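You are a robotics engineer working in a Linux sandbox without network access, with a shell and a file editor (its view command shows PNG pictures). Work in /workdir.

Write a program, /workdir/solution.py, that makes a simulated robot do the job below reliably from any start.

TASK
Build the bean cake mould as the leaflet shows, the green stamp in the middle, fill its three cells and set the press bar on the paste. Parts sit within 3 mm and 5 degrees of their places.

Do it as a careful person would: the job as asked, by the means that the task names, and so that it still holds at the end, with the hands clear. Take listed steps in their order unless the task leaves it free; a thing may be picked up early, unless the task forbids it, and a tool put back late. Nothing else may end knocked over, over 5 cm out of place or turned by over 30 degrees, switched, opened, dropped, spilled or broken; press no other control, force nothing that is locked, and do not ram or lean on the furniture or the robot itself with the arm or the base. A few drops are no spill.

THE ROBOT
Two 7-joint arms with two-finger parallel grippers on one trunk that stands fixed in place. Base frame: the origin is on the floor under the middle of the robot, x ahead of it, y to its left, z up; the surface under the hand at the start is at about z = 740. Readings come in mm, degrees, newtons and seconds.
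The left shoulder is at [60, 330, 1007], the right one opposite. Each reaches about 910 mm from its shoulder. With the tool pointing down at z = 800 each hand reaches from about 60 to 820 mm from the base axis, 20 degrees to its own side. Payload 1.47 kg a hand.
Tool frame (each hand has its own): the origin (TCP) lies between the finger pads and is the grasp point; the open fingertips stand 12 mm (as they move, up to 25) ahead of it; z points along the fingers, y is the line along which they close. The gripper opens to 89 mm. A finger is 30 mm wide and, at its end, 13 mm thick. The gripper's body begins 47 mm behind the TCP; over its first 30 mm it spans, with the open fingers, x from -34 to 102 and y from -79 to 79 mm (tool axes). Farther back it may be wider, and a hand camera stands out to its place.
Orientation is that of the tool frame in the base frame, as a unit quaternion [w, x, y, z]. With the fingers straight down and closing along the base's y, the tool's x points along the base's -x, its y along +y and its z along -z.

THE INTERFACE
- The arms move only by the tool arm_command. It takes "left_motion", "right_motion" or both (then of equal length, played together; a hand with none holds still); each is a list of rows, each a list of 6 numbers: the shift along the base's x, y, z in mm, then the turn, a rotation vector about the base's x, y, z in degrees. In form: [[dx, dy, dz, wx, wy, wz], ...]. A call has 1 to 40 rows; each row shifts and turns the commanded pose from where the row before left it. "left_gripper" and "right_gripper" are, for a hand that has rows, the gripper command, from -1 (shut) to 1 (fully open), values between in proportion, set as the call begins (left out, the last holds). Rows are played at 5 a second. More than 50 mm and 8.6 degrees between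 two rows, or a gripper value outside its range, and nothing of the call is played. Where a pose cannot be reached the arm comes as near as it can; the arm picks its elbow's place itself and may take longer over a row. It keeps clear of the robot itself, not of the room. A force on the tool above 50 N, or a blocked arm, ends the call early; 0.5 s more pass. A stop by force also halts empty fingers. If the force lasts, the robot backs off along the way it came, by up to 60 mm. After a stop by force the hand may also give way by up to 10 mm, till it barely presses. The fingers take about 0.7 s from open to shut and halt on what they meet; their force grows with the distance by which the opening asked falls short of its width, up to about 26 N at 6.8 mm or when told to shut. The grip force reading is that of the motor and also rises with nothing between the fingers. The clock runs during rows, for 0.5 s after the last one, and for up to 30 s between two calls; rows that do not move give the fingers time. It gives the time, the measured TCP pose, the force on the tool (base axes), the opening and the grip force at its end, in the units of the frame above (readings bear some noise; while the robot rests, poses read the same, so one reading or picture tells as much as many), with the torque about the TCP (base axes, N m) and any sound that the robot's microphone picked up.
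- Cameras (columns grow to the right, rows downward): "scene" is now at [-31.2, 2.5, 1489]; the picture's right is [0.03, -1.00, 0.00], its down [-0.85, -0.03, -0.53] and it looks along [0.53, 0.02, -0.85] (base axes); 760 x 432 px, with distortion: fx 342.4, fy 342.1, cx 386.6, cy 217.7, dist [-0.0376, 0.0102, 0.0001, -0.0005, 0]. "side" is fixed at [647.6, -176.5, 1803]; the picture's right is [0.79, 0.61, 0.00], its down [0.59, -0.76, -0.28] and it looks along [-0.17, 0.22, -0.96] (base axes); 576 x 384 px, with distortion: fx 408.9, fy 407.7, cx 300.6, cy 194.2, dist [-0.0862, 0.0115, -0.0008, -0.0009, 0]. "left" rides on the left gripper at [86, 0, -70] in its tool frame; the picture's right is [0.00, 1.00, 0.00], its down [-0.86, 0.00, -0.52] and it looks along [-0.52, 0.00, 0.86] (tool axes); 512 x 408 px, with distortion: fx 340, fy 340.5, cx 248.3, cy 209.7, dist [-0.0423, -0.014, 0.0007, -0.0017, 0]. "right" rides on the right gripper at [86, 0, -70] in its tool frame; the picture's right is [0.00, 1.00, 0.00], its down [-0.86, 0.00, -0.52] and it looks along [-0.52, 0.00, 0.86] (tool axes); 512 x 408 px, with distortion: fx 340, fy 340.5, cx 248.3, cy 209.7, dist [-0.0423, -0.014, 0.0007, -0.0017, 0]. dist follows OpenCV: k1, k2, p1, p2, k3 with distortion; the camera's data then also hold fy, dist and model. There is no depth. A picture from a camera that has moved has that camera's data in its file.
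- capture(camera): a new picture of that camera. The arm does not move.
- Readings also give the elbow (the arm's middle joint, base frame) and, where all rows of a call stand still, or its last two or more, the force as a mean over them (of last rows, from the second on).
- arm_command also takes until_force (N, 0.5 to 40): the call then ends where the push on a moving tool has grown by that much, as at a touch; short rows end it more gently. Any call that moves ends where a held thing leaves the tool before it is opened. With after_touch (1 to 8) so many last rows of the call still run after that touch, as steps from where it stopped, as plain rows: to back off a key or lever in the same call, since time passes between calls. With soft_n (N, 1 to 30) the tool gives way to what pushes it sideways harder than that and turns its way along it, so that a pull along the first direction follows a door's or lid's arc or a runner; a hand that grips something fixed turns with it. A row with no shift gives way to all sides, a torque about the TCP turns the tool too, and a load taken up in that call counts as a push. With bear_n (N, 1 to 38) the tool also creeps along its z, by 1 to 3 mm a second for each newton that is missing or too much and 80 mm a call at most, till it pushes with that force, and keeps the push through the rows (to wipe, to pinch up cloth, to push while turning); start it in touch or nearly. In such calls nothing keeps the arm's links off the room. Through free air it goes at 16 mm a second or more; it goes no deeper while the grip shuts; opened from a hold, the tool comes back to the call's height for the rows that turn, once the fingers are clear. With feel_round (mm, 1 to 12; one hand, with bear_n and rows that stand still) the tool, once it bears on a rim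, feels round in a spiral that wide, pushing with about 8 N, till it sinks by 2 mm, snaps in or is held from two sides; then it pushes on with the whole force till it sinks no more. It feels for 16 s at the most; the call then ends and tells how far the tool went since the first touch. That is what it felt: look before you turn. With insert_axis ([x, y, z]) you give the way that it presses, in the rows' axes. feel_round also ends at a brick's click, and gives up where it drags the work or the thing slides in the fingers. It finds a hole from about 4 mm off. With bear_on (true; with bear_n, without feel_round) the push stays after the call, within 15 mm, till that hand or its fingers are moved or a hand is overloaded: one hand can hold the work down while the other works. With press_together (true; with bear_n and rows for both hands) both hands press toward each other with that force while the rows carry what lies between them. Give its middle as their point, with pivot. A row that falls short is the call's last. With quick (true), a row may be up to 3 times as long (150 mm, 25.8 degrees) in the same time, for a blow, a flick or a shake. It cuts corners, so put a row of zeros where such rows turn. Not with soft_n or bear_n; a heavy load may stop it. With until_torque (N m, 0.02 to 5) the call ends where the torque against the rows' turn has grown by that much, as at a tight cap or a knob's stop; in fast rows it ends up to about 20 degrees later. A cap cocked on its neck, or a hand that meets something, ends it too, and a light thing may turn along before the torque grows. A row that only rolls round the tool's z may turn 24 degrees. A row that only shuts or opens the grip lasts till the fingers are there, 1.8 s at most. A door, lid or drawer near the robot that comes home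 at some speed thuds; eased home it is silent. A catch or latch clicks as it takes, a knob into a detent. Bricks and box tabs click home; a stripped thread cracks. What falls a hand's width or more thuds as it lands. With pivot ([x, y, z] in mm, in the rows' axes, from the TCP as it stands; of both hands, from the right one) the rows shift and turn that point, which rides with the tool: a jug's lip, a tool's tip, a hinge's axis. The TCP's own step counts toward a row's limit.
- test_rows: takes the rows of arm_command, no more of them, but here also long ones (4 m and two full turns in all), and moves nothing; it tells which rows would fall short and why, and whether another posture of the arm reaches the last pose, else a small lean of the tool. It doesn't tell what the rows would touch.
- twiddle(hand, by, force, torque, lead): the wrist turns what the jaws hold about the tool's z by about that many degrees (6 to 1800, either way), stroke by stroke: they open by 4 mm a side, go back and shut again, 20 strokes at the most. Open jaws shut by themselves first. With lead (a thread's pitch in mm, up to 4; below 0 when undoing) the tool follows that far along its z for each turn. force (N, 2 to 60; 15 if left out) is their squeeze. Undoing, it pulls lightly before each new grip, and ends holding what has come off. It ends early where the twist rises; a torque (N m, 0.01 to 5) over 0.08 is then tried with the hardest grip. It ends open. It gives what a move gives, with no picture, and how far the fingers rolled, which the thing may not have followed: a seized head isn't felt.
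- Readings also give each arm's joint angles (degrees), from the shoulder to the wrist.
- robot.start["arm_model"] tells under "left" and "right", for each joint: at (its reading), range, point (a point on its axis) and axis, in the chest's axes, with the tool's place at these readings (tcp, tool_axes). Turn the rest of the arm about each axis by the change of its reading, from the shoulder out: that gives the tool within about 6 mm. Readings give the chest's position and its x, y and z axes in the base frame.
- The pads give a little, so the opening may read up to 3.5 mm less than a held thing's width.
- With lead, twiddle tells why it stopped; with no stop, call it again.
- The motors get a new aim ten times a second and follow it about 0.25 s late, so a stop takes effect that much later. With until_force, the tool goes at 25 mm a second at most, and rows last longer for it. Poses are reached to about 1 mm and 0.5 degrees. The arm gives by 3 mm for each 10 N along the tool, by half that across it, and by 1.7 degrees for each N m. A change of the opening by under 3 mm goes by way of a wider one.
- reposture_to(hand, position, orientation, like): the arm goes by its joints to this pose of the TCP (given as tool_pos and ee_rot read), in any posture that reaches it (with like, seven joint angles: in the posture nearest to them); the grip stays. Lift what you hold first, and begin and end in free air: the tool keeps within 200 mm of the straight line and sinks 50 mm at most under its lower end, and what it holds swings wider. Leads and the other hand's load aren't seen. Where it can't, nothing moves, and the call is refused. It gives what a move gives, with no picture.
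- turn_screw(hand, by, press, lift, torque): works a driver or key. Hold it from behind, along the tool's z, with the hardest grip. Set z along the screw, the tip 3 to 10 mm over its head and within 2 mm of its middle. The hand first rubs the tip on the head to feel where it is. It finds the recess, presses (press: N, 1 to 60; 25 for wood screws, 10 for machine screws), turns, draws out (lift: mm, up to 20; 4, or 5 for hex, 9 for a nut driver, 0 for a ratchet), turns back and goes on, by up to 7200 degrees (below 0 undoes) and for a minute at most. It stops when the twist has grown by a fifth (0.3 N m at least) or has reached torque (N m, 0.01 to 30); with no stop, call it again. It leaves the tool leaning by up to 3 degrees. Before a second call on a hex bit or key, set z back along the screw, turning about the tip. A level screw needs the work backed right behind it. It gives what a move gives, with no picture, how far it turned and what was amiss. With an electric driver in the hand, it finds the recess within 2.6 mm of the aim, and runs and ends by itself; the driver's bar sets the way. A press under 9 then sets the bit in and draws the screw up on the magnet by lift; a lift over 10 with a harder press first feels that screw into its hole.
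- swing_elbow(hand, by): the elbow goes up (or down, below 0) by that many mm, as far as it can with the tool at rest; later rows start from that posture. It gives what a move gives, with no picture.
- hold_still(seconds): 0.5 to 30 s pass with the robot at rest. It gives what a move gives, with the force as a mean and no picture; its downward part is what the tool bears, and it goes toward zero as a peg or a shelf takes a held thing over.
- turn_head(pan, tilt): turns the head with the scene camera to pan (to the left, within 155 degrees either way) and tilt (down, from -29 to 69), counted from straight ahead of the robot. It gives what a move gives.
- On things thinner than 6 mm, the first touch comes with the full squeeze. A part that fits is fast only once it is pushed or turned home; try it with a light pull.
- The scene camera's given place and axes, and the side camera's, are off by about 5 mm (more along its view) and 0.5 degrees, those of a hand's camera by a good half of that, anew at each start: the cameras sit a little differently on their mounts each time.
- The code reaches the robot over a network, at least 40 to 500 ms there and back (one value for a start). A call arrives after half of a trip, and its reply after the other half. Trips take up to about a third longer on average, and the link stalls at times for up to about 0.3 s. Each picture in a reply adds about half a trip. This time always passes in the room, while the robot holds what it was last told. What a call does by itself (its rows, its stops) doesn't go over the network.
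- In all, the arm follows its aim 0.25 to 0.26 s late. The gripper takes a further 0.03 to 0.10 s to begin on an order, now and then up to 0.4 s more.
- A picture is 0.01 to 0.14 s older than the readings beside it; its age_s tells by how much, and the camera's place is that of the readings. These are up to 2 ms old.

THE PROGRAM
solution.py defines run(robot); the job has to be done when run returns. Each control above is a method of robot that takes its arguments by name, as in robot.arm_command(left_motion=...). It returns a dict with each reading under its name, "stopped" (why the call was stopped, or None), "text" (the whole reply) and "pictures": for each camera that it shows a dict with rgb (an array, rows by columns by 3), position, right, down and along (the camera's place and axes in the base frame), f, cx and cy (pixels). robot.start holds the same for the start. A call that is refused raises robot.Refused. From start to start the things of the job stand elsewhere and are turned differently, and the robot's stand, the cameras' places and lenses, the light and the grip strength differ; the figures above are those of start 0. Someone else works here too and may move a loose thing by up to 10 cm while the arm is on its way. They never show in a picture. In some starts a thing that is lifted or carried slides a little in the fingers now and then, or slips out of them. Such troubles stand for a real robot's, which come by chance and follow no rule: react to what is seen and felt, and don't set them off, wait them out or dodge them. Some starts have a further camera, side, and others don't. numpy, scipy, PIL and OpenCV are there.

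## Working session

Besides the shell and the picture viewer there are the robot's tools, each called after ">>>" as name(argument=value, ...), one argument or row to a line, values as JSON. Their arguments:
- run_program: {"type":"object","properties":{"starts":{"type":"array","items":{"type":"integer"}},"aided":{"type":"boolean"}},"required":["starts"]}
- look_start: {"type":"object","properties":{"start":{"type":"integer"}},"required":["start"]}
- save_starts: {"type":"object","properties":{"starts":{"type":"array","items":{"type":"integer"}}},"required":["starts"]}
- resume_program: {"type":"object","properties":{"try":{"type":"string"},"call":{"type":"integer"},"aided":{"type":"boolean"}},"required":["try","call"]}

Start 0 reads:
time_s: 0.0
left_tool_pos: [363.0, 147.0, 1081.6]
left_ee_rot: [0.0, 0.0, 1.0, 0.0]
left_wrist_force: [-0.8, 1.2, 0.5]
left_moment: [0.0, 0.02, 0.02]
left_opening: 88.8
left_grip_force: 0.1
left_joint angles: [61.5, -26.8, -23.4, 121.3, -10.4, 83.7, -138.5]
left_elbow: [34.6, 415.7, 1291.2]
right_tool_pos: [443.5, -132.5, 1021.8]
right_ee_rot: [0.0, 0.0, 1.0, 0.0]
right_wrist_force: [0.1, 0.0, -0.5]
right_moment: [0.03, 0.01, 0.01]
right_opening: 89.2
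right_grip_force: 0.0
right_joint angles: [54.7, -10.0, -25.4, 117.6, -4.5, 71.5, -148.9]
right_elbow: [74.1, -346.7, 1306.3]
chest position: [0.1, -0.1, 1006.9]
chest axes: [[1.0, -0.0002, 0.0], [0.0002, 1.0, 0.0], [0.0, 0.0, 1.0]]
head pan, tilt: [2.0, 57.9]
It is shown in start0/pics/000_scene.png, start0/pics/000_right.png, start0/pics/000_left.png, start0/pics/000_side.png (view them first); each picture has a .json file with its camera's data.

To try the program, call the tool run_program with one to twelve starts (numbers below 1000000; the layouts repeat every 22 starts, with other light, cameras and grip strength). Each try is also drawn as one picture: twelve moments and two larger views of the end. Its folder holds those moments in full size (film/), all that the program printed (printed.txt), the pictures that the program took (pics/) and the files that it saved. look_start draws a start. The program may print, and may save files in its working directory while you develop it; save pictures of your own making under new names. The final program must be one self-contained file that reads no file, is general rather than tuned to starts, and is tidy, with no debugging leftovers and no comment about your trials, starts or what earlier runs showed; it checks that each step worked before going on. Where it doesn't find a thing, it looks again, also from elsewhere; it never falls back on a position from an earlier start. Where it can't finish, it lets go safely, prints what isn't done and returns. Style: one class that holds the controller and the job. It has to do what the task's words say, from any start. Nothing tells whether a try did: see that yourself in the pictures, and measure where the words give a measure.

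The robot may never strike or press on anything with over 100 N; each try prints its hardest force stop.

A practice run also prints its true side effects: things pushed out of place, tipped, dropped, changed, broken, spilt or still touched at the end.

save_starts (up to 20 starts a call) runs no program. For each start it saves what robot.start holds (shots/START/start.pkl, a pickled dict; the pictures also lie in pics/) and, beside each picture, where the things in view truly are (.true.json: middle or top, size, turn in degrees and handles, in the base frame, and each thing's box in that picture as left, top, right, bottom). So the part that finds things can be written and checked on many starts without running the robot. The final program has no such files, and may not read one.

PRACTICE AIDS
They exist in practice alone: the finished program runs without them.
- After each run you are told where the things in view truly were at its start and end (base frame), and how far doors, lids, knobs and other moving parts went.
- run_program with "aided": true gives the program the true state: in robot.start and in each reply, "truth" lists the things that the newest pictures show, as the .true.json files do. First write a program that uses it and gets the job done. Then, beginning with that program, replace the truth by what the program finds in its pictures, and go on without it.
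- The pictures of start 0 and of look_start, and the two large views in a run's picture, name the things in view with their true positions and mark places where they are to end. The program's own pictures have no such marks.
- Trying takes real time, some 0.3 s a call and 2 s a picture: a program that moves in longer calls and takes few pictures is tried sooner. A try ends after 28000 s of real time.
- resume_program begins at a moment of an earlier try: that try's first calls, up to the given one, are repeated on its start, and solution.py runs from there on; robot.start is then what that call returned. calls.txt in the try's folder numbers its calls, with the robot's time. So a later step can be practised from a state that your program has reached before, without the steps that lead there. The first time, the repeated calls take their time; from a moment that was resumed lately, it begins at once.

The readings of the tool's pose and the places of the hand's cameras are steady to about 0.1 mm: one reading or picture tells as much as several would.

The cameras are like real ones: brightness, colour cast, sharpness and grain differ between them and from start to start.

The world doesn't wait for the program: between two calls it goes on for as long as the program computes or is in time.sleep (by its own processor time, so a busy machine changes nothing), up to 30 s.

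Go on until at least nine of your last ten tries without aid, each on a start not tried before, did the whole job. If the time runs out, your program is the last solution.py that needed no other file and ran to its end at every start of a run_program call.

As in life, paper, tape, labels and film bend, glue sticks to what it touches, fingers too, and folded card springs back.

```bash
cd /workdir; ls -laR . | head -50; cat start0/pics/*.json; nproc; free -g
```

```text
.:
total 16
drwxr-xr-x  4 agent agent 4096 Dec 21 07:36 .
drwxr-xr-x 22 root  root  4096 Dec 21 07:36 ..
drwxr-xr-x  2 agent agent 4096 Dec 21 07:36 pics
drwxr-xr-x  3 agent agent 4096 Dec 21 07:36 start0

./pics:
total 8
drwxr-xr-x 2 agent agent 4096 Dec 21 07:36 .
drwxr-xr-x 4 agent agent 4096 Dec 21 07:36 ..

./start0:
total 12
drwxr-xr-x 3 agent agent 4096 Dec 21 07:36 .
drwxr-xr-x 4 agent agent 4096 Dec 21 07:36 ..
drwxr-xr-x 2 agent agent 4096 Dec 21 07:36 pics

./start0/pics:
total 1288
drwxr-xr-x 2 agent agent   4096 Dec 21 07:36 .
drwxr-xr-x 3 agent agent   4096 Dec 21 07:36 ..
-rw-r--r-- 1 agent agent    272 Jan  1  1970 000_left.json
-rw-r--r-- 1 agent agent 275754 Jan  1  1970 000_left.png
-rw-r--r-- 1 agent agent    273 Jan  1  1970 000_right.json
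-rw-r--r-- 1 agent agent 264003 Jan  1  1970 000_right.png
-rw-r--r-- 1 agent agent    272 Jan  1  1970 000_scene.json
-rw-r--r-- 1 agent agent 419171 Jan  1  1970 000_scene.png
-rw-r--r-- 1 agent agent    275 Jan  1  1970 000_side.json
-rw-r--r-- 1 agent agent 326923 Jan  1  1970 000_side.png
{"position": [276.2, 147.5, 1150.3], "right": [0.0006, 1.0, 0.0008], "down": [0.8563, -0.0008, 0.5164], "along": [0.5164, 0.0005, -0.8563], "f": 340.0, "cx": 248.3, "cy": 209.7, "fy": 340.5, "dist": [-0.0423, -0.014, 0.0007, -0.0017, 0], "model": "radial", "age_s": 0.026}{"position": [357.5, -132.7, 1090.9], "right": [0.0004, 1.0, 0.0007], "down": [0.8564, -0.0007, 0.5163], "along": [0.5163, 0.0005, -0.8564], "f": 340.0, "cx": 248.3, "cy": 209.7, "fy": 340.5, "dist": [-0.0423, -0.014, 0.0007, -0.0017, 0], "model": "radial", "age_s": 0.019}{"position": [-31.2, 2.5, 1489.0], "right": [0.0341, -0.9994, 0.0], "down": [-0.8467, -0.0289, -0.5313], "along": [0.531, 0.0181, -0.8472], "f": 342.4, "cx": 386.6, "cy": 217.7, "fy": 342.1, "dist": [-0.0376, 0.0102, 0.0001, -0.0005, 0], "model": "radial", "age_s": 0.033}{"position": [647.6, -176.5, 1803.0], "right": [0.7909, 0.612, 0.0], "down": [0.5877, -0.7595, -0.2788], "along": [-0.1706, 0.2205, -0.9603], "f": 408.9, "cx": 300.6, "cy": 194.2, "fy": 407.7, "dist": [-0.0862, 0.0115, -0.0008, -0.0009, 0], "model": "radial", "age_s": 0.098}2
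               total        used        free      shared  buff/cache   available
Mem:               3           0           3           0           0           3
Swap:              0           0           0
```

View /workdir/start0/pics/000_scene.png

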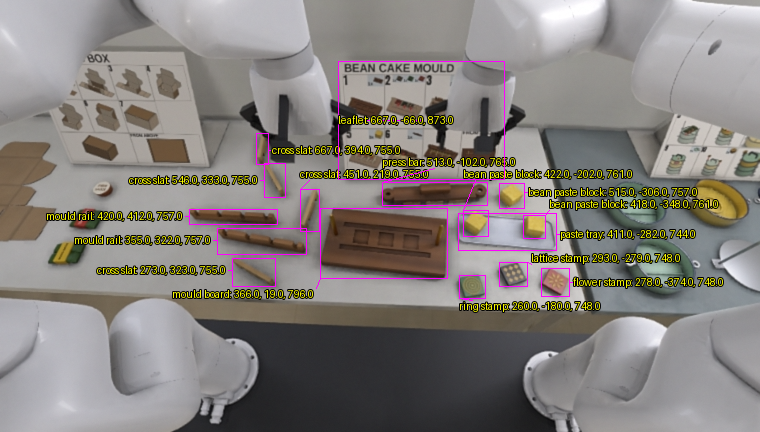

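View /workdir/start0/pics/000_right.png

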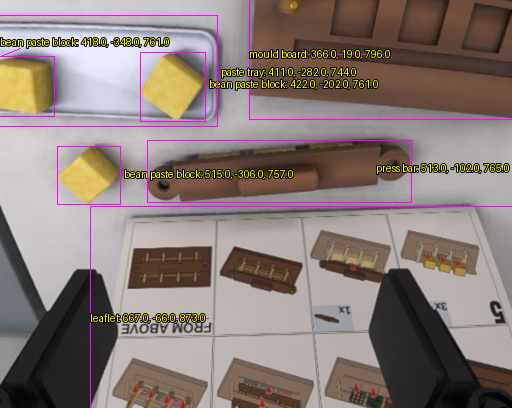

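View /workdir/start0/pics/000_left.png

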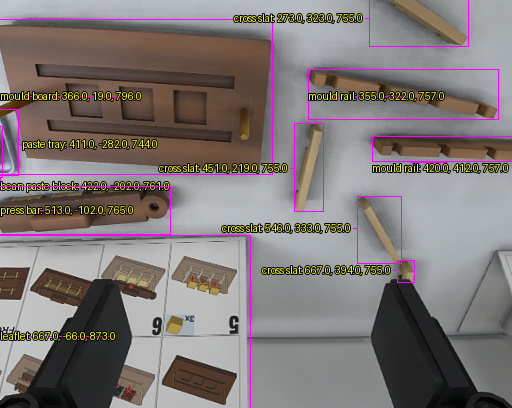

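View /workdir/start0/pics/000_side.png

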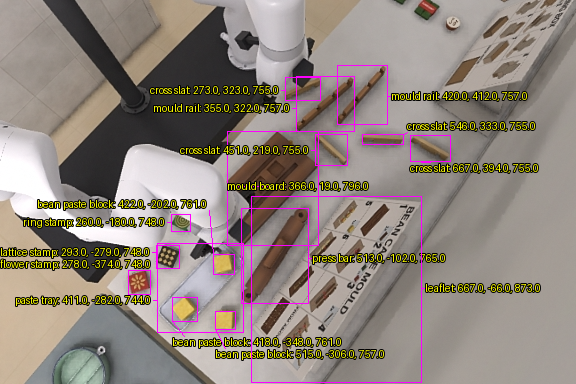

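>>> save_starts(
  starts=[0,1,2,3,4,5,6,7,8,9,10,11,12,13,14,15,16,17,18,19],
)

```text
shots/0: start.pkl, pics/000_scene.true.json, pics/000_right.true.json, pics/000_left.true.json, pics/000_side.true.json
shots/1: start.pkl, pics/000_scene.true.json, pics/000_right.true.json, pics/000_left.true.json, pics/000_side.true.json
shots/2: start.pkl, pics/000_scene.true.json, pics/000_right.true.json, pics/000_left.true.json, pics/000_side.true.json
shots/3: start.pkl, pics/000_scene.true.json, pics/000_right.true.json, pics/000_left.true.json, pics/000_side.true.json
shots/4: start.pkl, pics/000_scene.true.json, pics/000_right.true.json, pics/000_left.true.json, pics/000_side.true.json
shots/5: start.pkl, pics/000_scene.true.json, pics/000_right.true.json, pics/000_left.true.json, pics/000_side.true.json
shots/6: start.pkl, pics/000_scene.true.json, pics/000_right.true.json, pics/000_left.true.json, pics/000_side.true.json
shots/7: start.pkl, pics/000_scene.true.json, pics/000_right.true.json, pics/000_left.true.json, pics/000_side.true.json
shots/8: start.pkl, pics/000_scene.true.json, pics/000_right.true.json, pics/000_left.true.json, pics/000_side.true.json
shots/9: start.pkl, pics/000_scene.true.json, pics/000_right.true.json, pics/000_left.true.json, pics/000_side.true.json
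shots/10: start.pkl, pics/000_scene.true.json, pics/000_right.true.json, pics/000_left.true.json, pics/000_side.true.json
shots/11: start.pkl, pics/000_scene.true.json, pics/000_right.true.json, pics/000_left.true.json, pics/000_side.true.json
shots/12: start.pkl, pics/000_scene.true.json, pics/000_right.true.json, pics/000_left.true.json, pics/000_side.true.json
shots/13: start.pkl, pics/000_scene.true.json, pics/000_right.true.json, pics/000_left.true.json, pics/000_side.true.json
shots/14: start.pkl, pics/000_scene.true.json, pics/000_right.true.json, pics/000_left.true.json, pics/000_side.true.json
shots/15: start.pkl, pics/000_scene.true.json, pics/000_right.true.json, pics/000_left.true.json, pics/000_side.true.json
shots/16: start.pkl, pics/000_scene.true.json, pics/000_right.true.json, pics/000_left.true.json, pics/000_side.true.json
shots/17: start.pkl, pics/000_scene.true.json, pics/000_right.true.json, pics/000_left.true.json, pics/000_side.true.json
shots/18: start.pkl, pics/000_scene.true.json, pics/000_right.true.json, pics/000_left.true.json, pics/000_side.true.json
shots/19: start.pkl, pics/000_scene.true.json, pics/000_right.true.json, pics/000_left.true.json, pics/000_side.true.json
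```

```bash
cd /workdir; ls -R shots | head -40; cat shots/0/pics/*scene*.true.json; python3 -c "
import cv2,numpy,scipy,sys;print(cv2.__version__,numpy.__version__,scipy.__version__,sys.version)"; pip list 2>/dev/null; which gcc g++
```

```text
shots:
0
1
10
11
12
13
14
15
16
17
18
19
2
3
4
5
6
7
8
9

shots/0:
pics
start.pkl

shots/0/pics:
000_left.json
000_left.png
000_left.true.json
000_right.json
000_right.png
000_right.true.json
000_scene.json
000_scene.png
000_scene.true.json
000_side.json
000_side.png
000_side.true.json

{"time_s": 0.0, "things": [{"name": "mould board", "centre": [366.0, 19.0, 796.0], "size": [290.0, 150.0, 112.0], "yaw": -94.0, "tilt": 0, "foot_top_z": [740.0, 852.0], "box": [320, 208, 447, 278]}, {"name": "mould rail", "centre": [420.0, 412.0, 757.0], "size": [216.0, 12.0, 35.0], "yaw": 88.0, "tilt": 0, "foot_top_z": [740.0, 775.0], "box": [189, 209, 277, 224]}, {"name": "mould rail", "centre": [355.0, 322.0, 757.0], "size": [216.0, 12.0, 35.0], "yaw": 81.0, "tilt": 0, "foot_top_z": [740.0, 775.0], "box": [217, 228, 306, 254]}, {"name": "cross slat", "centre": [667.0, 394.0, 755.0], "size": [110.0, 10.0, 30.0], "yaw": -174.0, "tilt": 0, "foot_top_z": [740.0, 770.0], "box": [256, 133, 268, 164]}, {"name": "cross slat", "centre": [546.0, 333.0, 755.0], "size": [110.0, 10.0, 30.0], "yaw": -146.0, "tilt": 0, "foot_top_z": [740.0, 770.0], "box": [264, 163, 285, 197]}, {"name": "cross slat", "centre": [273.0, 323.0, 755.0], "size": [110.0, 10.0, 30.0], "yaw": 64.0, "tilt": 0, "foot_top_z": [740.0, 770.0], "box": [232, 258, 275, 286]}, {"name": "cross slat", "centre": [451.0, 219.0, 755.0], "size": [110.0, 10.0, 30.0], "yaw": -7.0, "tilt": 0, "foot_top_z": [740.0, 770.0], "box": [300, 189, 319, 231]}, {"name": "flower stamp", "centre": [278.0, -374.0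, 748.0], "size": [47.0, 47.0, 16.0], "yaw": -33.0, "tilt": 0, "foot_top_z": [740.0, 755.0], "box": [541, 268, 569, 296]}, {"name": "ring stamp", "centre": [260.0, -180.0, 748.0], "size": [47.0, 47.0, 16.0], "yaw": -78.0, "tilt": 0, "foot_top_z": [740.0, 755.0], "box": [459, 275, 485, 298]}, {"name": "lattice stamp", "centre": [293.0, -279.0, 748.0], "size": [47.0, 47.0, 16.0], "yaw": 19.0, "tilt": 0, "foot_top_z": [740.0, 755.0], "box": [499, 262, 527, 286]}, {"name": "bean paste block", "centre": [418.0, -348.0, 761.0], "size": [42.0, 42.0, 34.0], "yaw": -11.0, "tilt": 0, "foot_top_z": [744.0, 778.0], "box": [523, 215, 545, 238]}, {"name": "bean paste block", "centre": [422.0, -202.0, 761.0], "size": [42.0, 42.0, 34.0], "yaw": 142.0, "tilt": 0, "foot_top_z": [744.0, 778.0], "box": [463, 210, 488, 236]}, {"name": "bean paste block", "centre": [515.0, -306.0, 757.0], "size": [42.0, 42.0, 34.0], "yaw": -54.0, "tilt": 0, "foot_top_z": [740.0, 774.0], "box": [499, 183, 524, 208]}, {"name": "press bar", "centre": [513.0, -102.0, 765.0], "size": [280.0, 44.0, 50.0], "yaw": 95.0, "tilt": 0, "foot_top_z": [740.0, 790.0], "box": [382, 182, 487, 205]}, {"name": "leaflet", "centre": [667.0, -66.0, 873.0], "size": [420.0, 193.0, 265.0], "yaw": -88.0, "tilt": 0, "foot_top_z": [740.0, 1005.0], "box": [338, 61, 504, 179]}, {"name": "paste tray", "centre": [411.0, -282.0, 744.0], "size": [240.0, 85.0, 9.0], "yaw": -94.0, "tilt": 0, "foot_top_z": [740.0, 749.0], "box": [458, 213, 556, 250]}]}4.12.0 2.3.5 1.16.1 3.13.15 (main, Aug  5 2026, 12:25:43) [GCC 15.3.0]which: no gcc in (/usr/local/sbin:/usr/local/bin:/usr/sbin:/usr/bin:/sbin:/bin)
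which: no g++ in (/usr/local/sbin:/usr/local/bin:/usr/sbin:/usr/bin:/sbin:/bin)
```

```bash
cd /workdir; cat > load.py <<'E'
import pickle, json, glob, numpy as np
def load(s):
    return pickle.load(open(f'shots/{s}/start.pkl','rb'))
def truth(s):
    T={}
    for f in glob.glob(f'shots/{s}/pics/*.true.json'):
        for t in json.load(open(f))['things']:
            T[(t['name'],tuple(t['centre']))]=t
    return sorted(T.values(),key=lambda t:t['name'])
E
python3 -c "
from load import *
d=load(0)
for k,v in d.items():
    if k=='pictures':
        for c,p in v.items(): print(c,{a:(b if a!='rgb' else b.shape) for a,b in p.items()})
    else: print(k,repr(v))
for s in range(20):
    d=load(s)
    print('---',s,list(d['pictures']),d['left_tool_pos'],d['right_tool_pos'],d.get('head pan, tilt'),d['chest position'] if 'chest position' in d else None)
    for t in truth(s): print('   ',t['name'],t['centre'],t['size'],t['yaw'],t['tilt'],t['foot_top_z'])
" > overview.txt; head -150 overview.txt
```

```text
stopped None
text 'time_s: 0.0\nleft_tool_pos: [363.0, 147.0, 1081.6]\nleft_ee_rot: [0.0, 0.0, 1.0, 0.0]\nleft_wrist_force: [-0.8, 1.2, 0.5]\nleft_moment: [0.0, 0.02, 0.02]\nleft_opening: 88.8\nleft_grip_force: 0.1\nleft_joint angles: [61.5, -26.8, -23.4, 121.3, -10.4, 83.7, -138.5]\nleft_elbow: [34.6, 415.7, 1291.2]\nright_tool_pos: [443.5, -132.5, 1021.8]\nright_ee_rot: [0.0, 0.0, 1.0, 0.0]\nright_wrist_force: [0.1, 0.0, -0.5]\nright_moment: [0.03, 0.01, 0.01]\nright_opening: 89.2\nright_grip_force: 0.0\nright_joint angles: [54.7, -10.0, -25.4, 117.6, -4.5, 71.5, -148.9]\nright_elbow: [74.1, -346.7, 1306.3]\nchest position: [0.1, -0.1, 1006.9]\nchest axes: [[1.0, -0.0002, 0.0], [0.0002, 1.0, 0.0], [0.0, 0.0, 1.0]]\nhead pan, tilt: [2.0, 57.9]'
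time_s 0.0
left_tool_pos [363.0, 147.0, 1081.6]
left_ee_rot [0.0, 0.0, 1.0, 0.0]
left_wrist_force [-0.8, 1.2, 0.5]
left_moment [0.0, 0.02, 0.02]
left_opening 88.8
left_grip_force 0.1
left_joint angles [61.5, -26.8, -23.4, 121.3, -10.4, 83.7, -138.5]
left_elbow [34.6, 415.7, 1291.2]
right_tool_pos [443.5, -132.5, 1021.8]
right_ee_rot [0.0, 0.0, 1.0, 0.0]
right_wrist_force [0.1, 0.0, -0.5]
right_moment [0.03, 0.01, 0.01]
right_opening 89.2
right_grip_force 0.0
right_joint angles [54.7, -10.0, -25.4, 117.6, -4.5, 71.5, -148.9]
right_elbow [74.1, -346.7, 1306.3]
chest position [0.1, -0.1, 1006.9]
chest axes [[1.0, -0.0002, 0.0], [0.0002, 1.0, 0.0], [0.0, 0.0, 1.0]]
head pan, tilt [2.0, 57.9]
scene {'position': array([ -31.2,    2.5, 1489. ]), 'right': array([ 0.0341, -0.9994,  0.    ]), 'down': array([-0.8467, -0.0289, -0.5313]), 'along': array([ 0.531 ,  0.0181, -0.8472]), 'f': 342.4, 'cx': 386.6, 'cy': 217.7, 'fy': 342.1, 'dist': array([-0.0376,  0.0102,  0.0001, -0.0005,  0.    ]), 'model': 'radial', 'age_s': 0.033, 'rgb': (432, 760, 3)}
right {'position': array([ 357.5, -132.7, 1090.9]), 'right': array([4.e-04, 1.e+00, 7.e-04]), 'down': array([ 8.564e-01, -7.000e-04,  5.163e-01]), 'along': array([ 5.163e-01,  5.000e-04, -8.564e-01]), 'f': 340.0, 'cx': 248.3, 'cy': 209.7, 'fy': 340.5, 'dist': array([-0.0423, -0.014 ,  0.0007, -0.0017,  0.    ]), 'model': 'radial', 'age_s': 0.019, 'rgb': (408, 512, 3)}
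left {'position': array([ 276.2,  147.5, 1150.3]), 'right': array([6.e-04, 1.e+00, 8.e-04]), 'down': array([ 8.563e-01, -8.000e-04,  5.164e-01]), 'along': array([ 5.164e-01,  5.000e-04, -8.563e-01]), 'f': 340.0, 'cx': 248.3, 'cy': 209.7, 'fy': 340.5, 'dist': array([-0.0423, -0.014 ,  0.0007, -0.0017,  0.    ]), 'model': 'radial', 'age_s': 0.026, 'rgb': (408, 512, 3)}
side {'position': array([ 647.6, -176.5, 1803. ]), 'right': array([0.7909, 0.612 , 0.    ]), 'down': array([ 0.5877, -0.7595, -0.2788]), 'along': array([-0.1706,  0.2205, -0.9603]), 'f': 408.9, 'cx': 300.6, 'cy': 194.2, 'fy': 407.7, 'dist': array([-0.0862,  0.0115, -0.0008, -0.0009,  0.    ]), 'model': 'radial', 'age_s': 0.098, 'rgb': (384, 576, 3)}
arm_model {'left': {'at': [61.5, -26.79, -23.38, 121.3, -10.37, 83.67, -138.46], 'range': [[-175.0, 175.0], [-116.0, 118.0], [-175.0, 175.0], [-3.0, 181.0], [-175.0, 175.0], [-95.0, 178.0], [-175.0, 175.0]], 'point': [[60.0, 330.0, 0.0], [60.0, 330.0, 0.0], [-3.0, 446.1, 261.5], [35.8, 418.2, 283.3], [306.1, 197.3, 321.3], [306.1, 197.3, 321.3], [363.0, 146.9, 224.3]], 'axis': [[0.0, 0.0, -1.0], [0.8788, 0.4772, 0.0], [0.2151, -0.3961, -0.8927], [0.6376, 0.7493, -0.1789], [-0.7438, 0.6592, 0.1102], [0.6633, 0.7484, 0.0001], [0.0, -0.0001, 1.0]], 'slides': [False, False, False, False, False, False, False], 'tcp': [363.0, 146.9, 74.5], 'tool_axes': [[-1.0, 0.0003, 0.0], [0.0003, 1.0, 0.0001], [0.0, 0.0001, -1.0]]}, 'right': {'at': [54.7, -10.03, -25.42, 117.58, -4.52, 71.54, -148.93], 'range': [[-175.0, 175.0], [-116.0, 118.0], [-175.0, 175.0], [-3.0, 181.0], [-175.0, 175.0], [-95.0, 178.0], [-175.0, 175.0]], 'point': [[60.0, -330.0, 0.0], [60.0, -330.0, 0.0], [30.5, -371.7, 288.5], [75.9, -346.6, 296.8], [378.3, -171.6, 261.7], [378.3, -171.6, 261.7], [443.4, -132.4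, 164.7]], 'axis': [[0.0, 0.0, 1.0], [-0.8161, 0.5779, 0.0], [-0.1007, -0.1422, 0.9847], [-0.4928, 0.8669, 0.0748], [0.8127, 0.4893, -0.3164], [-0.5158, 0.8567, 0.0001], [0.0001, 0.0001, -1.0]], 'slides': [False, False, False, False, False, False, False], 'tcp': [443.5, -132.4, 14.9], 'tool_axes': [[-1.0, 0.0003, -0.0001], [0.0003, 1.0, 0.0001], [0.0001, 0.0001, -1.0]]}}
--- 0 ['scene', 'right', 'left', 'side'] [363.0, 147.0, 1081.6] [443.5, -132.5, 1021.8] [2.0, 57.9] [0.1, -0.1, 1006.9]
    bean paste block [418.0, -348.0, 761.0] [42.0, 42.0, 34.0] -11.0 0 [744.0, 778.0]
    bean paste block [422.0, -202.0, 761.0] [42.0, 42.0, 34.0] 142.0 0 [744.0, 778.0]
    bean paste block [515.0, -306.0, 757.0] [42.0, 42.0, 34.0] -54.0 0 [740.0, 774.0]
    cross slat [667.0, 394.0, 755.0] [110.0, 10.0, 30.0] -174.0 0 [740.0, 770.0]
    cross slat [546.0, 333.0, 755.0] [110.0, 10.0, 30.0] -146.0 0 [740.0, 770.0]
    cross slat [273.0, 323.0, 755.0] [110.0, 10.0, 30.0] 64.0 0 [740.0, 770.0]
    cross slat [451.0, 219.0, 755.0] [110.0, 10.0, 30.0] -7.0 0 [740.0, 770.0]
    flower stamp [278.0, -374.0, 748.0] [47.0, 47.0, 16.0] -33.0 0 [740.0, 755.0]
    lattice stamp [293.0, -279.0, 748.0] [47.0, 47.0, 16.0] 19.0 0 [740.0, 755.0]
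    leaflet [667.0, -66.0, 873.0] [420.0, 193.0, 265.0] -88.0 0 [740.0, 1005.0]
    mould board [366.0, 19.0, 796.0] [290.0, 150.0, 112.0] -94.0 0 [740.0, 852.0]
    mould rail [420.0, 412.0, 757.0] [216.0, 12.0, 35.0] 88.0 0 [740.0, 775.0]
    mould rail [355.0, 322.0, 757.0] [216.0, 12.0, 35.0] 81.0 0 [740.0, 775.0]
    paste tray [411.0, -282.0, 744.0] [240.0, 85.0, 9.0] -94.0 0 [740.0, 749.0]
    press bar [513.0, -102.0, 765.0] [280.0, 44.0, 50.0] 95.0 0 [740.0, 790.0]
    ring stamp [260.0, -180.0, 748.0] [47.0, 47.0, 16.0] -78.0 0 [740.0, 755.0]
--- 1 ['scene', 'right', 'left', 'side'] [438.5, 681.0, 991.8] [413.9, -206.5, 1017.5] [1.9, 50.0] [0.1, -0.0, 1006.9]
    bean dumpling pack [504.0, 755.0, 749.0] [70.0, 54.0, 18.0] -86.0 0 [740.0, 757.0]
    bean paste block [774.0, -380.0, 757.0] [42.0, 42.0, 34.0] -7.0 0 [740.0, 774.0]
    bean paste block [471.0, -218.0, 757.0] [42.0, 42.0, 34.0] -47.0 0 [740.0, 774.0]
    bean paste block [718.0, -305.0, 757.0] [42.0, 42.0, 34.0] -43.0 0 [740.0, 774.0]
    cross slat [831.0, 317.0, 755.0] [110.0, 10.0, 30.0] -118.0 0 [740.0, 770.0]
    cross slat [679.0, 159.0, 755.0] [110.0, 10.0, 30.0] 20.0 0 [740.0, 770.0]
    cross slat [745.0, 305.0, 755.0] [110.0, 10.0, 30.0] -82.0 0 [740.0, 770.0]
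    cross slat [582.0, 241.0, 755.0] [110.0, 10.0, 30.0] -160.0 0 [740.0, 770.0]
    flower stamp [485.0, -423.0, 748.0] [47.0, 47.0, 16.0] -98.0 0 [740.0, 755.0]
    lattice stamp [503.0, -318.0, 748.0] [47.0, 47.0, 16.0] -155.0 0 [740.0, 755.0]
    mould board [529.0, 28.0, 796.0] [290.0, 150.0, 112.0] -88.0 0 [740.0, 852.0]
    mould rail [476.0, 354.0, 757.0] [216.0, 12.0, 35.0] 75.0 0 [740.0, 775.0]
    mould rail [609.0, 376.0, 757.0] [216.0, 12.0, 35.0] 133.0 0 [740.0, 775.0]
    press bar [704.0, -50.0, 765.0] [280.0, 44.0, 50.0] -90.0 0 [740.0, 790.0]
    ring stamp [706.0, -230.0, 748.0] [47.0, 47.0, 16.0] -6.0 0 [740.0, 755.0]
    shrimp dumpling pack [604.0, 755.0, 749.0] [70.0, 54.0, 18.0] -93.0 0 [740.0, 757.0]
--- 2 ['scene', 'right', 'left', 'side'] [451.6, 101.3, 1001.5] [407.7, -283.7, 1033.3] [-15.6, 53.3] [0.1, -0.1, 1007.0]
    bean paste block [661.0, -475.0, 757.0] [42.0, 42.0, 34.0] -161.0 0 [740.0, 774.0]
    bean paste block [556.0, -498.0, 761.0] [42.0, 42.0, 34.0] -179.0 0 [744.0, 778.0]
    bean paste block [464.0, -582.0, 757.0] [42.0, 42.0, 34.0] 39.0 0 [740.0, 774.0]
    cross slat [700.0, 286.0, 755.0] [110.0, 10.0, 30.0] 122.0 0 [740.0, 770.0]
    cross slat [445.0, 154.0, 755.0] [110.0, 10.0, 30.0] 83.0 0 [740.0, 770.0]
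    cross slat [693.0, 33.0, 755.0] [110.0, 10.0, 30.0] 11.0 0 [740.0, 770.0]
    cross slat [672.0, 84.0, 755.0] [110.0, 10.0, 30.0] -9.0 0 [740.0, 770.0]
    flower stamp [698.0, -371.0, 748.0] [47.0, 47.0, 16.0] -66.0 0 [740.0, 755.0]
    lattice stamp [463.0, -466.0, 748.0] [47.0, 47.0, 16.0] -124.0 0 [740.0, 755.0]
    mould board [528.0, -105.0, 796.0] [290.0, 150.0, 112.0] -91.0 0 [740.0, 852.0]
    mould rail [497.0, 231.0, 757.0] [216.0, 12.0, 35.0] -84.0 0 [740.0, 775.0]
    mould rail [705.0, 164.0, 757.0] [216.0, 12.0, 35.0] 173.0 0 [740.0, 775.0]
    paste tray [567.0, -404.0, 744.0] [240.0, 85.0, 9.0] -89.0 0 [740.0, 749.0]
    press bar [694.0, -145.0, 765.0] [280.0, 44.0, 50.0] -90.0 0 [740.0, 790.0]
    ring stamp [467.0, -328.0, 748.0] [47.0, 47.0, 16.0] 161.0 0 [740.0, 755.0]
--- 3 ['scene', 'right', 'left', 'side'] [429.3, 173.0, 1077.1] [428.7, -174.6, 1007.1] [-0.5, 48.7] [-0.0, 0.0, 1006.9]
    bean paste block [625.0, -394.0, 761.0] [42.0, 42.0, 34.0] -12.0 0 [744.0, 778.0]
    bean paste block [615.0, -466.0, 761.0] [42.0, 42.0, 34.0] -6.0 0 [744.0, 778.0]
    bean paste block [833.0, -346.0, 757.0] [42.0, 42.0, 34.0] 39.0 0 [740.0, 774.0]
    cross slat [666.0, 262.0, 755.0] [110.0, 10.0, 30.0] -66.0 0 [740.0, 770.0]
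    cross slat [870.0, 235.0, 755.0] [110.0, 10.0, 30.0] 107.0 0 [740.0, 770.0]
    cross slat [594.0, 188.0, 755.0] [110.0, 10.0, 30.0] -65.0 0 [740.0, 770.0]
    cross slat [716.0, 147.0, 755.0] [110.0, 10.0, 30.0] 1.0 0 [740.0, 770.0]
    flower stamp [466.0, -385.0, 748.0] [47.0, 47.0, 16.0] 38.0 0 [740.0, 755.0]
    lattice stamp [724.0, -245.0, 748.0] [47.0, 47.0, 16.0] -99.0 0 [740.0, 755.0]
    mould board [523.0, -70.0, 796.0] [290.0, 150.0, 112.0] -90.0 0 [740.0, 852.0]
    mould rail [447.0, 271.0, 757.0] [216.0, 12.0, 35.0] -91.0 0 [740.0, 775.0]
    mould rail [513.0, 246.0, 757.0] [216.0, 12.0, 35.0] -83.0 0 [740.0, 775.0]
    paste tray [622.0, -373.0, 744.0] [240.0, 85.0, 9.0] -91.0 0 [740.0, 749.0]
    press bar [733.0, -39.0, 765.0] [280.0, 44.0, 50.0] -80.0 0 [740.0, 790.0]
    ring stamp [521.0, -265.0, 748.0] [47.0, 47.0, 16.0] -75.0 0 [740.0, 755.0]
--- 4 ['scene', 'right', 'left', 'side'] [407.5, 219.1, 1036.9] [442.7, -135.1, 1062.8] [1.5, 49.7] [-0.2, -0.2, 1006.9]
    bean paste block [609.0, -314.0, 761.0] [42.0, 42.0, 34.0] -172.0 0 [744.0, 778.0]
    bean paste block [486.0, -317.0, 757.0] [42.0, 42.0, 34.0] -24.0 0 [740.0, 774.0]
    bean paste block [743.0, -364.0, 757.0] [42.0, 42.0, 34.0] 151.0 0 [740.0, 774.0]
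    cross slat [854.0, 301.0, 755.0] [110.0, 10.0, 30.0] 121.0 0 [740.0, 770.0]
    cross slat [438.0, 303.0, 755.0] [110.0, 10.0, 30.0] -76.0 0 [740.0, 770.0]
    cross slat [611.0, 298.0, 755.0] [110.0, 10.0, 30.0] -23.0 0 [740.0, 770.0]
    cross slat [745.0, 364.0, 755.0] [110.0, 10.0, 30.0] -42.0 0 [740.0, 770.0]
    flower stamp [468.0, -389.0, 748.0] [47.0, 47.0, 16.0] -176.0 0 [740.0, 755.0]
    lattice stamp [497.0, -242.0, 748.0] [47.0, 47.0, 16.0] 65.0 0 [740.0, 755.0]
    mould board [552.0, 32.0, 796.0] [290.0, 150.0, 112.0] -96.0 0 [740.0, 852.0]
    mould rail [494.0, 360.0, 757.0] [216.0, 12.0, 35.0] -95.0 0 [740.0, 775.0]
    mould rail [533.0, 332.0, 757.0] [216.0, 12.0, 35.0] -90.0 0 [740.0, 775.0]
    paste tray [609.0, -270.0, 744.0] [240.0, 85.0, 9.0] -90.0 0 [740.0, 749.0]
    press bar [714.0, 114.0, 765.0] [280.0, 44.0, 50.0] -99.0 0 [740.0, 790.0]
    ring stamp [734.0, -249.0, 748.0] [47.0, 47.0, 16.0] -100.0 0 [740.0, 755.0]
--- 5 ['scene', 'right', 'left', 'side'] [446.4, 122.4, 999.1] [423.7, -186.0, 1068.1] [-1.0, 52.5] [0.0, 0.1, 1006.8]
    bean paste block [752.0, -412.0, 757.0] [42.0, 42.0, 34.0] 77.0 0 [740.0, 774.0]
    bean paste block [472.0, -381.0, 757.0] [42.0, 42.0, 34.0] 176.0 0 [740.0, 774.0]
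    bean paste block [673.0, -411.0, 757.0] [42.0, 42.0, 34.0] -43.0 0 [740.0, 774.0]
    cross slat [705.0, 288.0, 755.0] [110.0, 10.0, 30.0] -25.0 0 [740.0, 770.0]
    cross slat [566.0, 313.0, 755.0] [110.0, 10.0, 30.0] -78.0 0 [740.0, 770.0]
    cross slat [655.0, 393.0, 755.0] [110.0, 10.0, 30.0] 152.0 0 [740.0, 770.0]
    cross slat [662.0, 146.0, 755.0] [110.0, 10.0, 30.0] -110.0 0 [740.0, 770.0]
    flower stamp [402.0, -390.0, 748.0] [47.0, 47.0, 16.0] 179.0 0 [740.0, 755.0]
    lattice stamp [657.0, -284.0, 748.0] [47.0, 47.0, 16.0] 120.0 0 [740.0, 755.0]
    leaflet [829.0, -38.0, 873.0] [420.0, 193.0, 265.0] -92.0 0 [740.0, 1005.0]
    mould board [466.0, -20.0, 796.0] [290.0, 150.0, 112.0] -93.0 0 [740.0, 852.0]
    mould rail [416.0, 340.0, 757.0] [216.0, 12.0, 35.0] -79.0 0 [740.0, 775.0]
    mould rail [493.0, 256.0, 757.0] [216.0, 12.0, 35.0] -92.0 0 [740.0, 775.0]
    paste tray [559.0, -320.0, 744.0] [240.0, 85.0, 9.0] -90.0 0 [740.0, 749.0]
    press bar [669.0, -72.0, 765.0] [280.0, 44.0, 50.0] -84.0 0 [740.0, 790.0]
    ring stamp [439.0, -248.0, 748.0] [47.0, 47.0, 16.0] 87.0 0 [740.0, 755.0]
--- 6 ['scene', 'right', 'left', 'side'] [426.6, 179.7, 1026.7] [434.7, -159.7, 1067.3] [4.9, 48.7] [-0.1, -0.0, 1006.9]
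    bean paste block [654.0, -237.0, 761.0] [42.0, 42.0, 34.0] -132.0 0 [744.0, 778.0]
    bean paste block [863.0, -281.0, 757.0] [42.0, 42.0, 34.0] 118.0 0 [740.0, 774.0]
    bean paste block [537.0, -329.0, 757.0] [42.0, 42.0, 34.0] 150.0 0 [740.0, 774.0]
    cross slat [749.0, 324.0, 755.0] [110.0, 10.0, 30.0] -7.0 0 [740.0, 770.0]
    cross slat [615.0, 290.0, 755.0] [110.0, 10.0, 30.0] 19.0 0 [740.0, 770.0]
    cross slat [851.0, 469.0, 755.0] [110.0, 10.0, 30.0] -57.0 0 [740.0, 770.0]
    cross slat [767.0, 257.0, 755.0] [110.0, 10.0, 30.0] 167.0 0 [740.0, 770.0]
    flower stamp [779.0, -245.0, 748.0] [47.0, 47.0, 16.0] 39.0 0 [740.0, 755.0]
    lattice stamp [514.0, -208.0, 748.0] [47.0, 47.0, 16.0] 74.0 0 [740.0, 755.0]
    mould board [590.0, 95.0, 796.0] [290.0, 150.0, 112.0] -79.0 0 [740.0, 852.0]
    mould rail [514.0, 408.0, 757.0] [216.0, 12.0, 35.0] -101.0 0 [740.0, 775.0]
    mould rail [599.0, 477.0, 757.0] [216.0, 12.0, 35.0] 94.0 0 [740.0, 775.0]
    paste tray [644.0, -234.0, 744.0] [240.0, 85.0, 9.0] -89.0 0 [740.0, 749.0]
    press bar [755.0, -8.0, 765.0] [280.0, 44.0, 50.0] -92.0 0 [740.0, 790.0]
    ring stamp [533.0, -113.0, 748.0] [47.0, 47.0, 16.0] -121.0 0 [740.0, 755.0]
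--- 7 ['scene', 'right', 'left', 'side'] [443.0, 134.3, 995.1] [425.8, -181.8, 1043.4] [-3.6, 53.4] [0.0, 0.2, 1007.0]
    bean paste block [408.0, -340.0, 757.0] [42.0, 42.0, 34.0] -14.0 0 [740.0, 774.0]
    bean paste block [526.0, -405.0, 761.0] [42.0, 42.0, 34.0] -8.0 0 [744.0, 778.0]
    bean paste block [629.0, -401.0, 757.0] [42.0, 42.0, 34.0] 45.0 0 [740.0, 774.0]
    cross slat [673.0, 152.0, 755.0] [110.0, 10.0, 30.0] 177.0 0 [740.0, 770.0]
    cross slat [392.0, 113.0, 755.0] [110.0, 10.0, 30.0] -83.0 0 [740.0, 770.0]
    cross slat [612.0, 227.0, 755.0] [110.0, 10.0, 30.0] 23.0 0 [740.0, 770.0]
    cross slat [747.0, 240.0, 755.0] [110.0, 10.0, 30.0] -9.0 0 [740.0, 770.0]
```

```bash
cd /workdir; python3 -c "
import cv2,numpy as np
for k in range(0,20,6):
    ims=[cv2.imread(f'shots/{s}/pics/000_scene.png') for s in range(k,min(k+6,20))]
    ims=[cv2.resize(i,(760,432)) for i in ims]
    while len(ims)<6: ims.append(ims[0]*0)
    cv2.imwrite(f'pics/m{k}.png',np.vstack([np.hstack(ims[i:i+2]) for i in (0,2,4)]))
"
```

```text
(no output)
```

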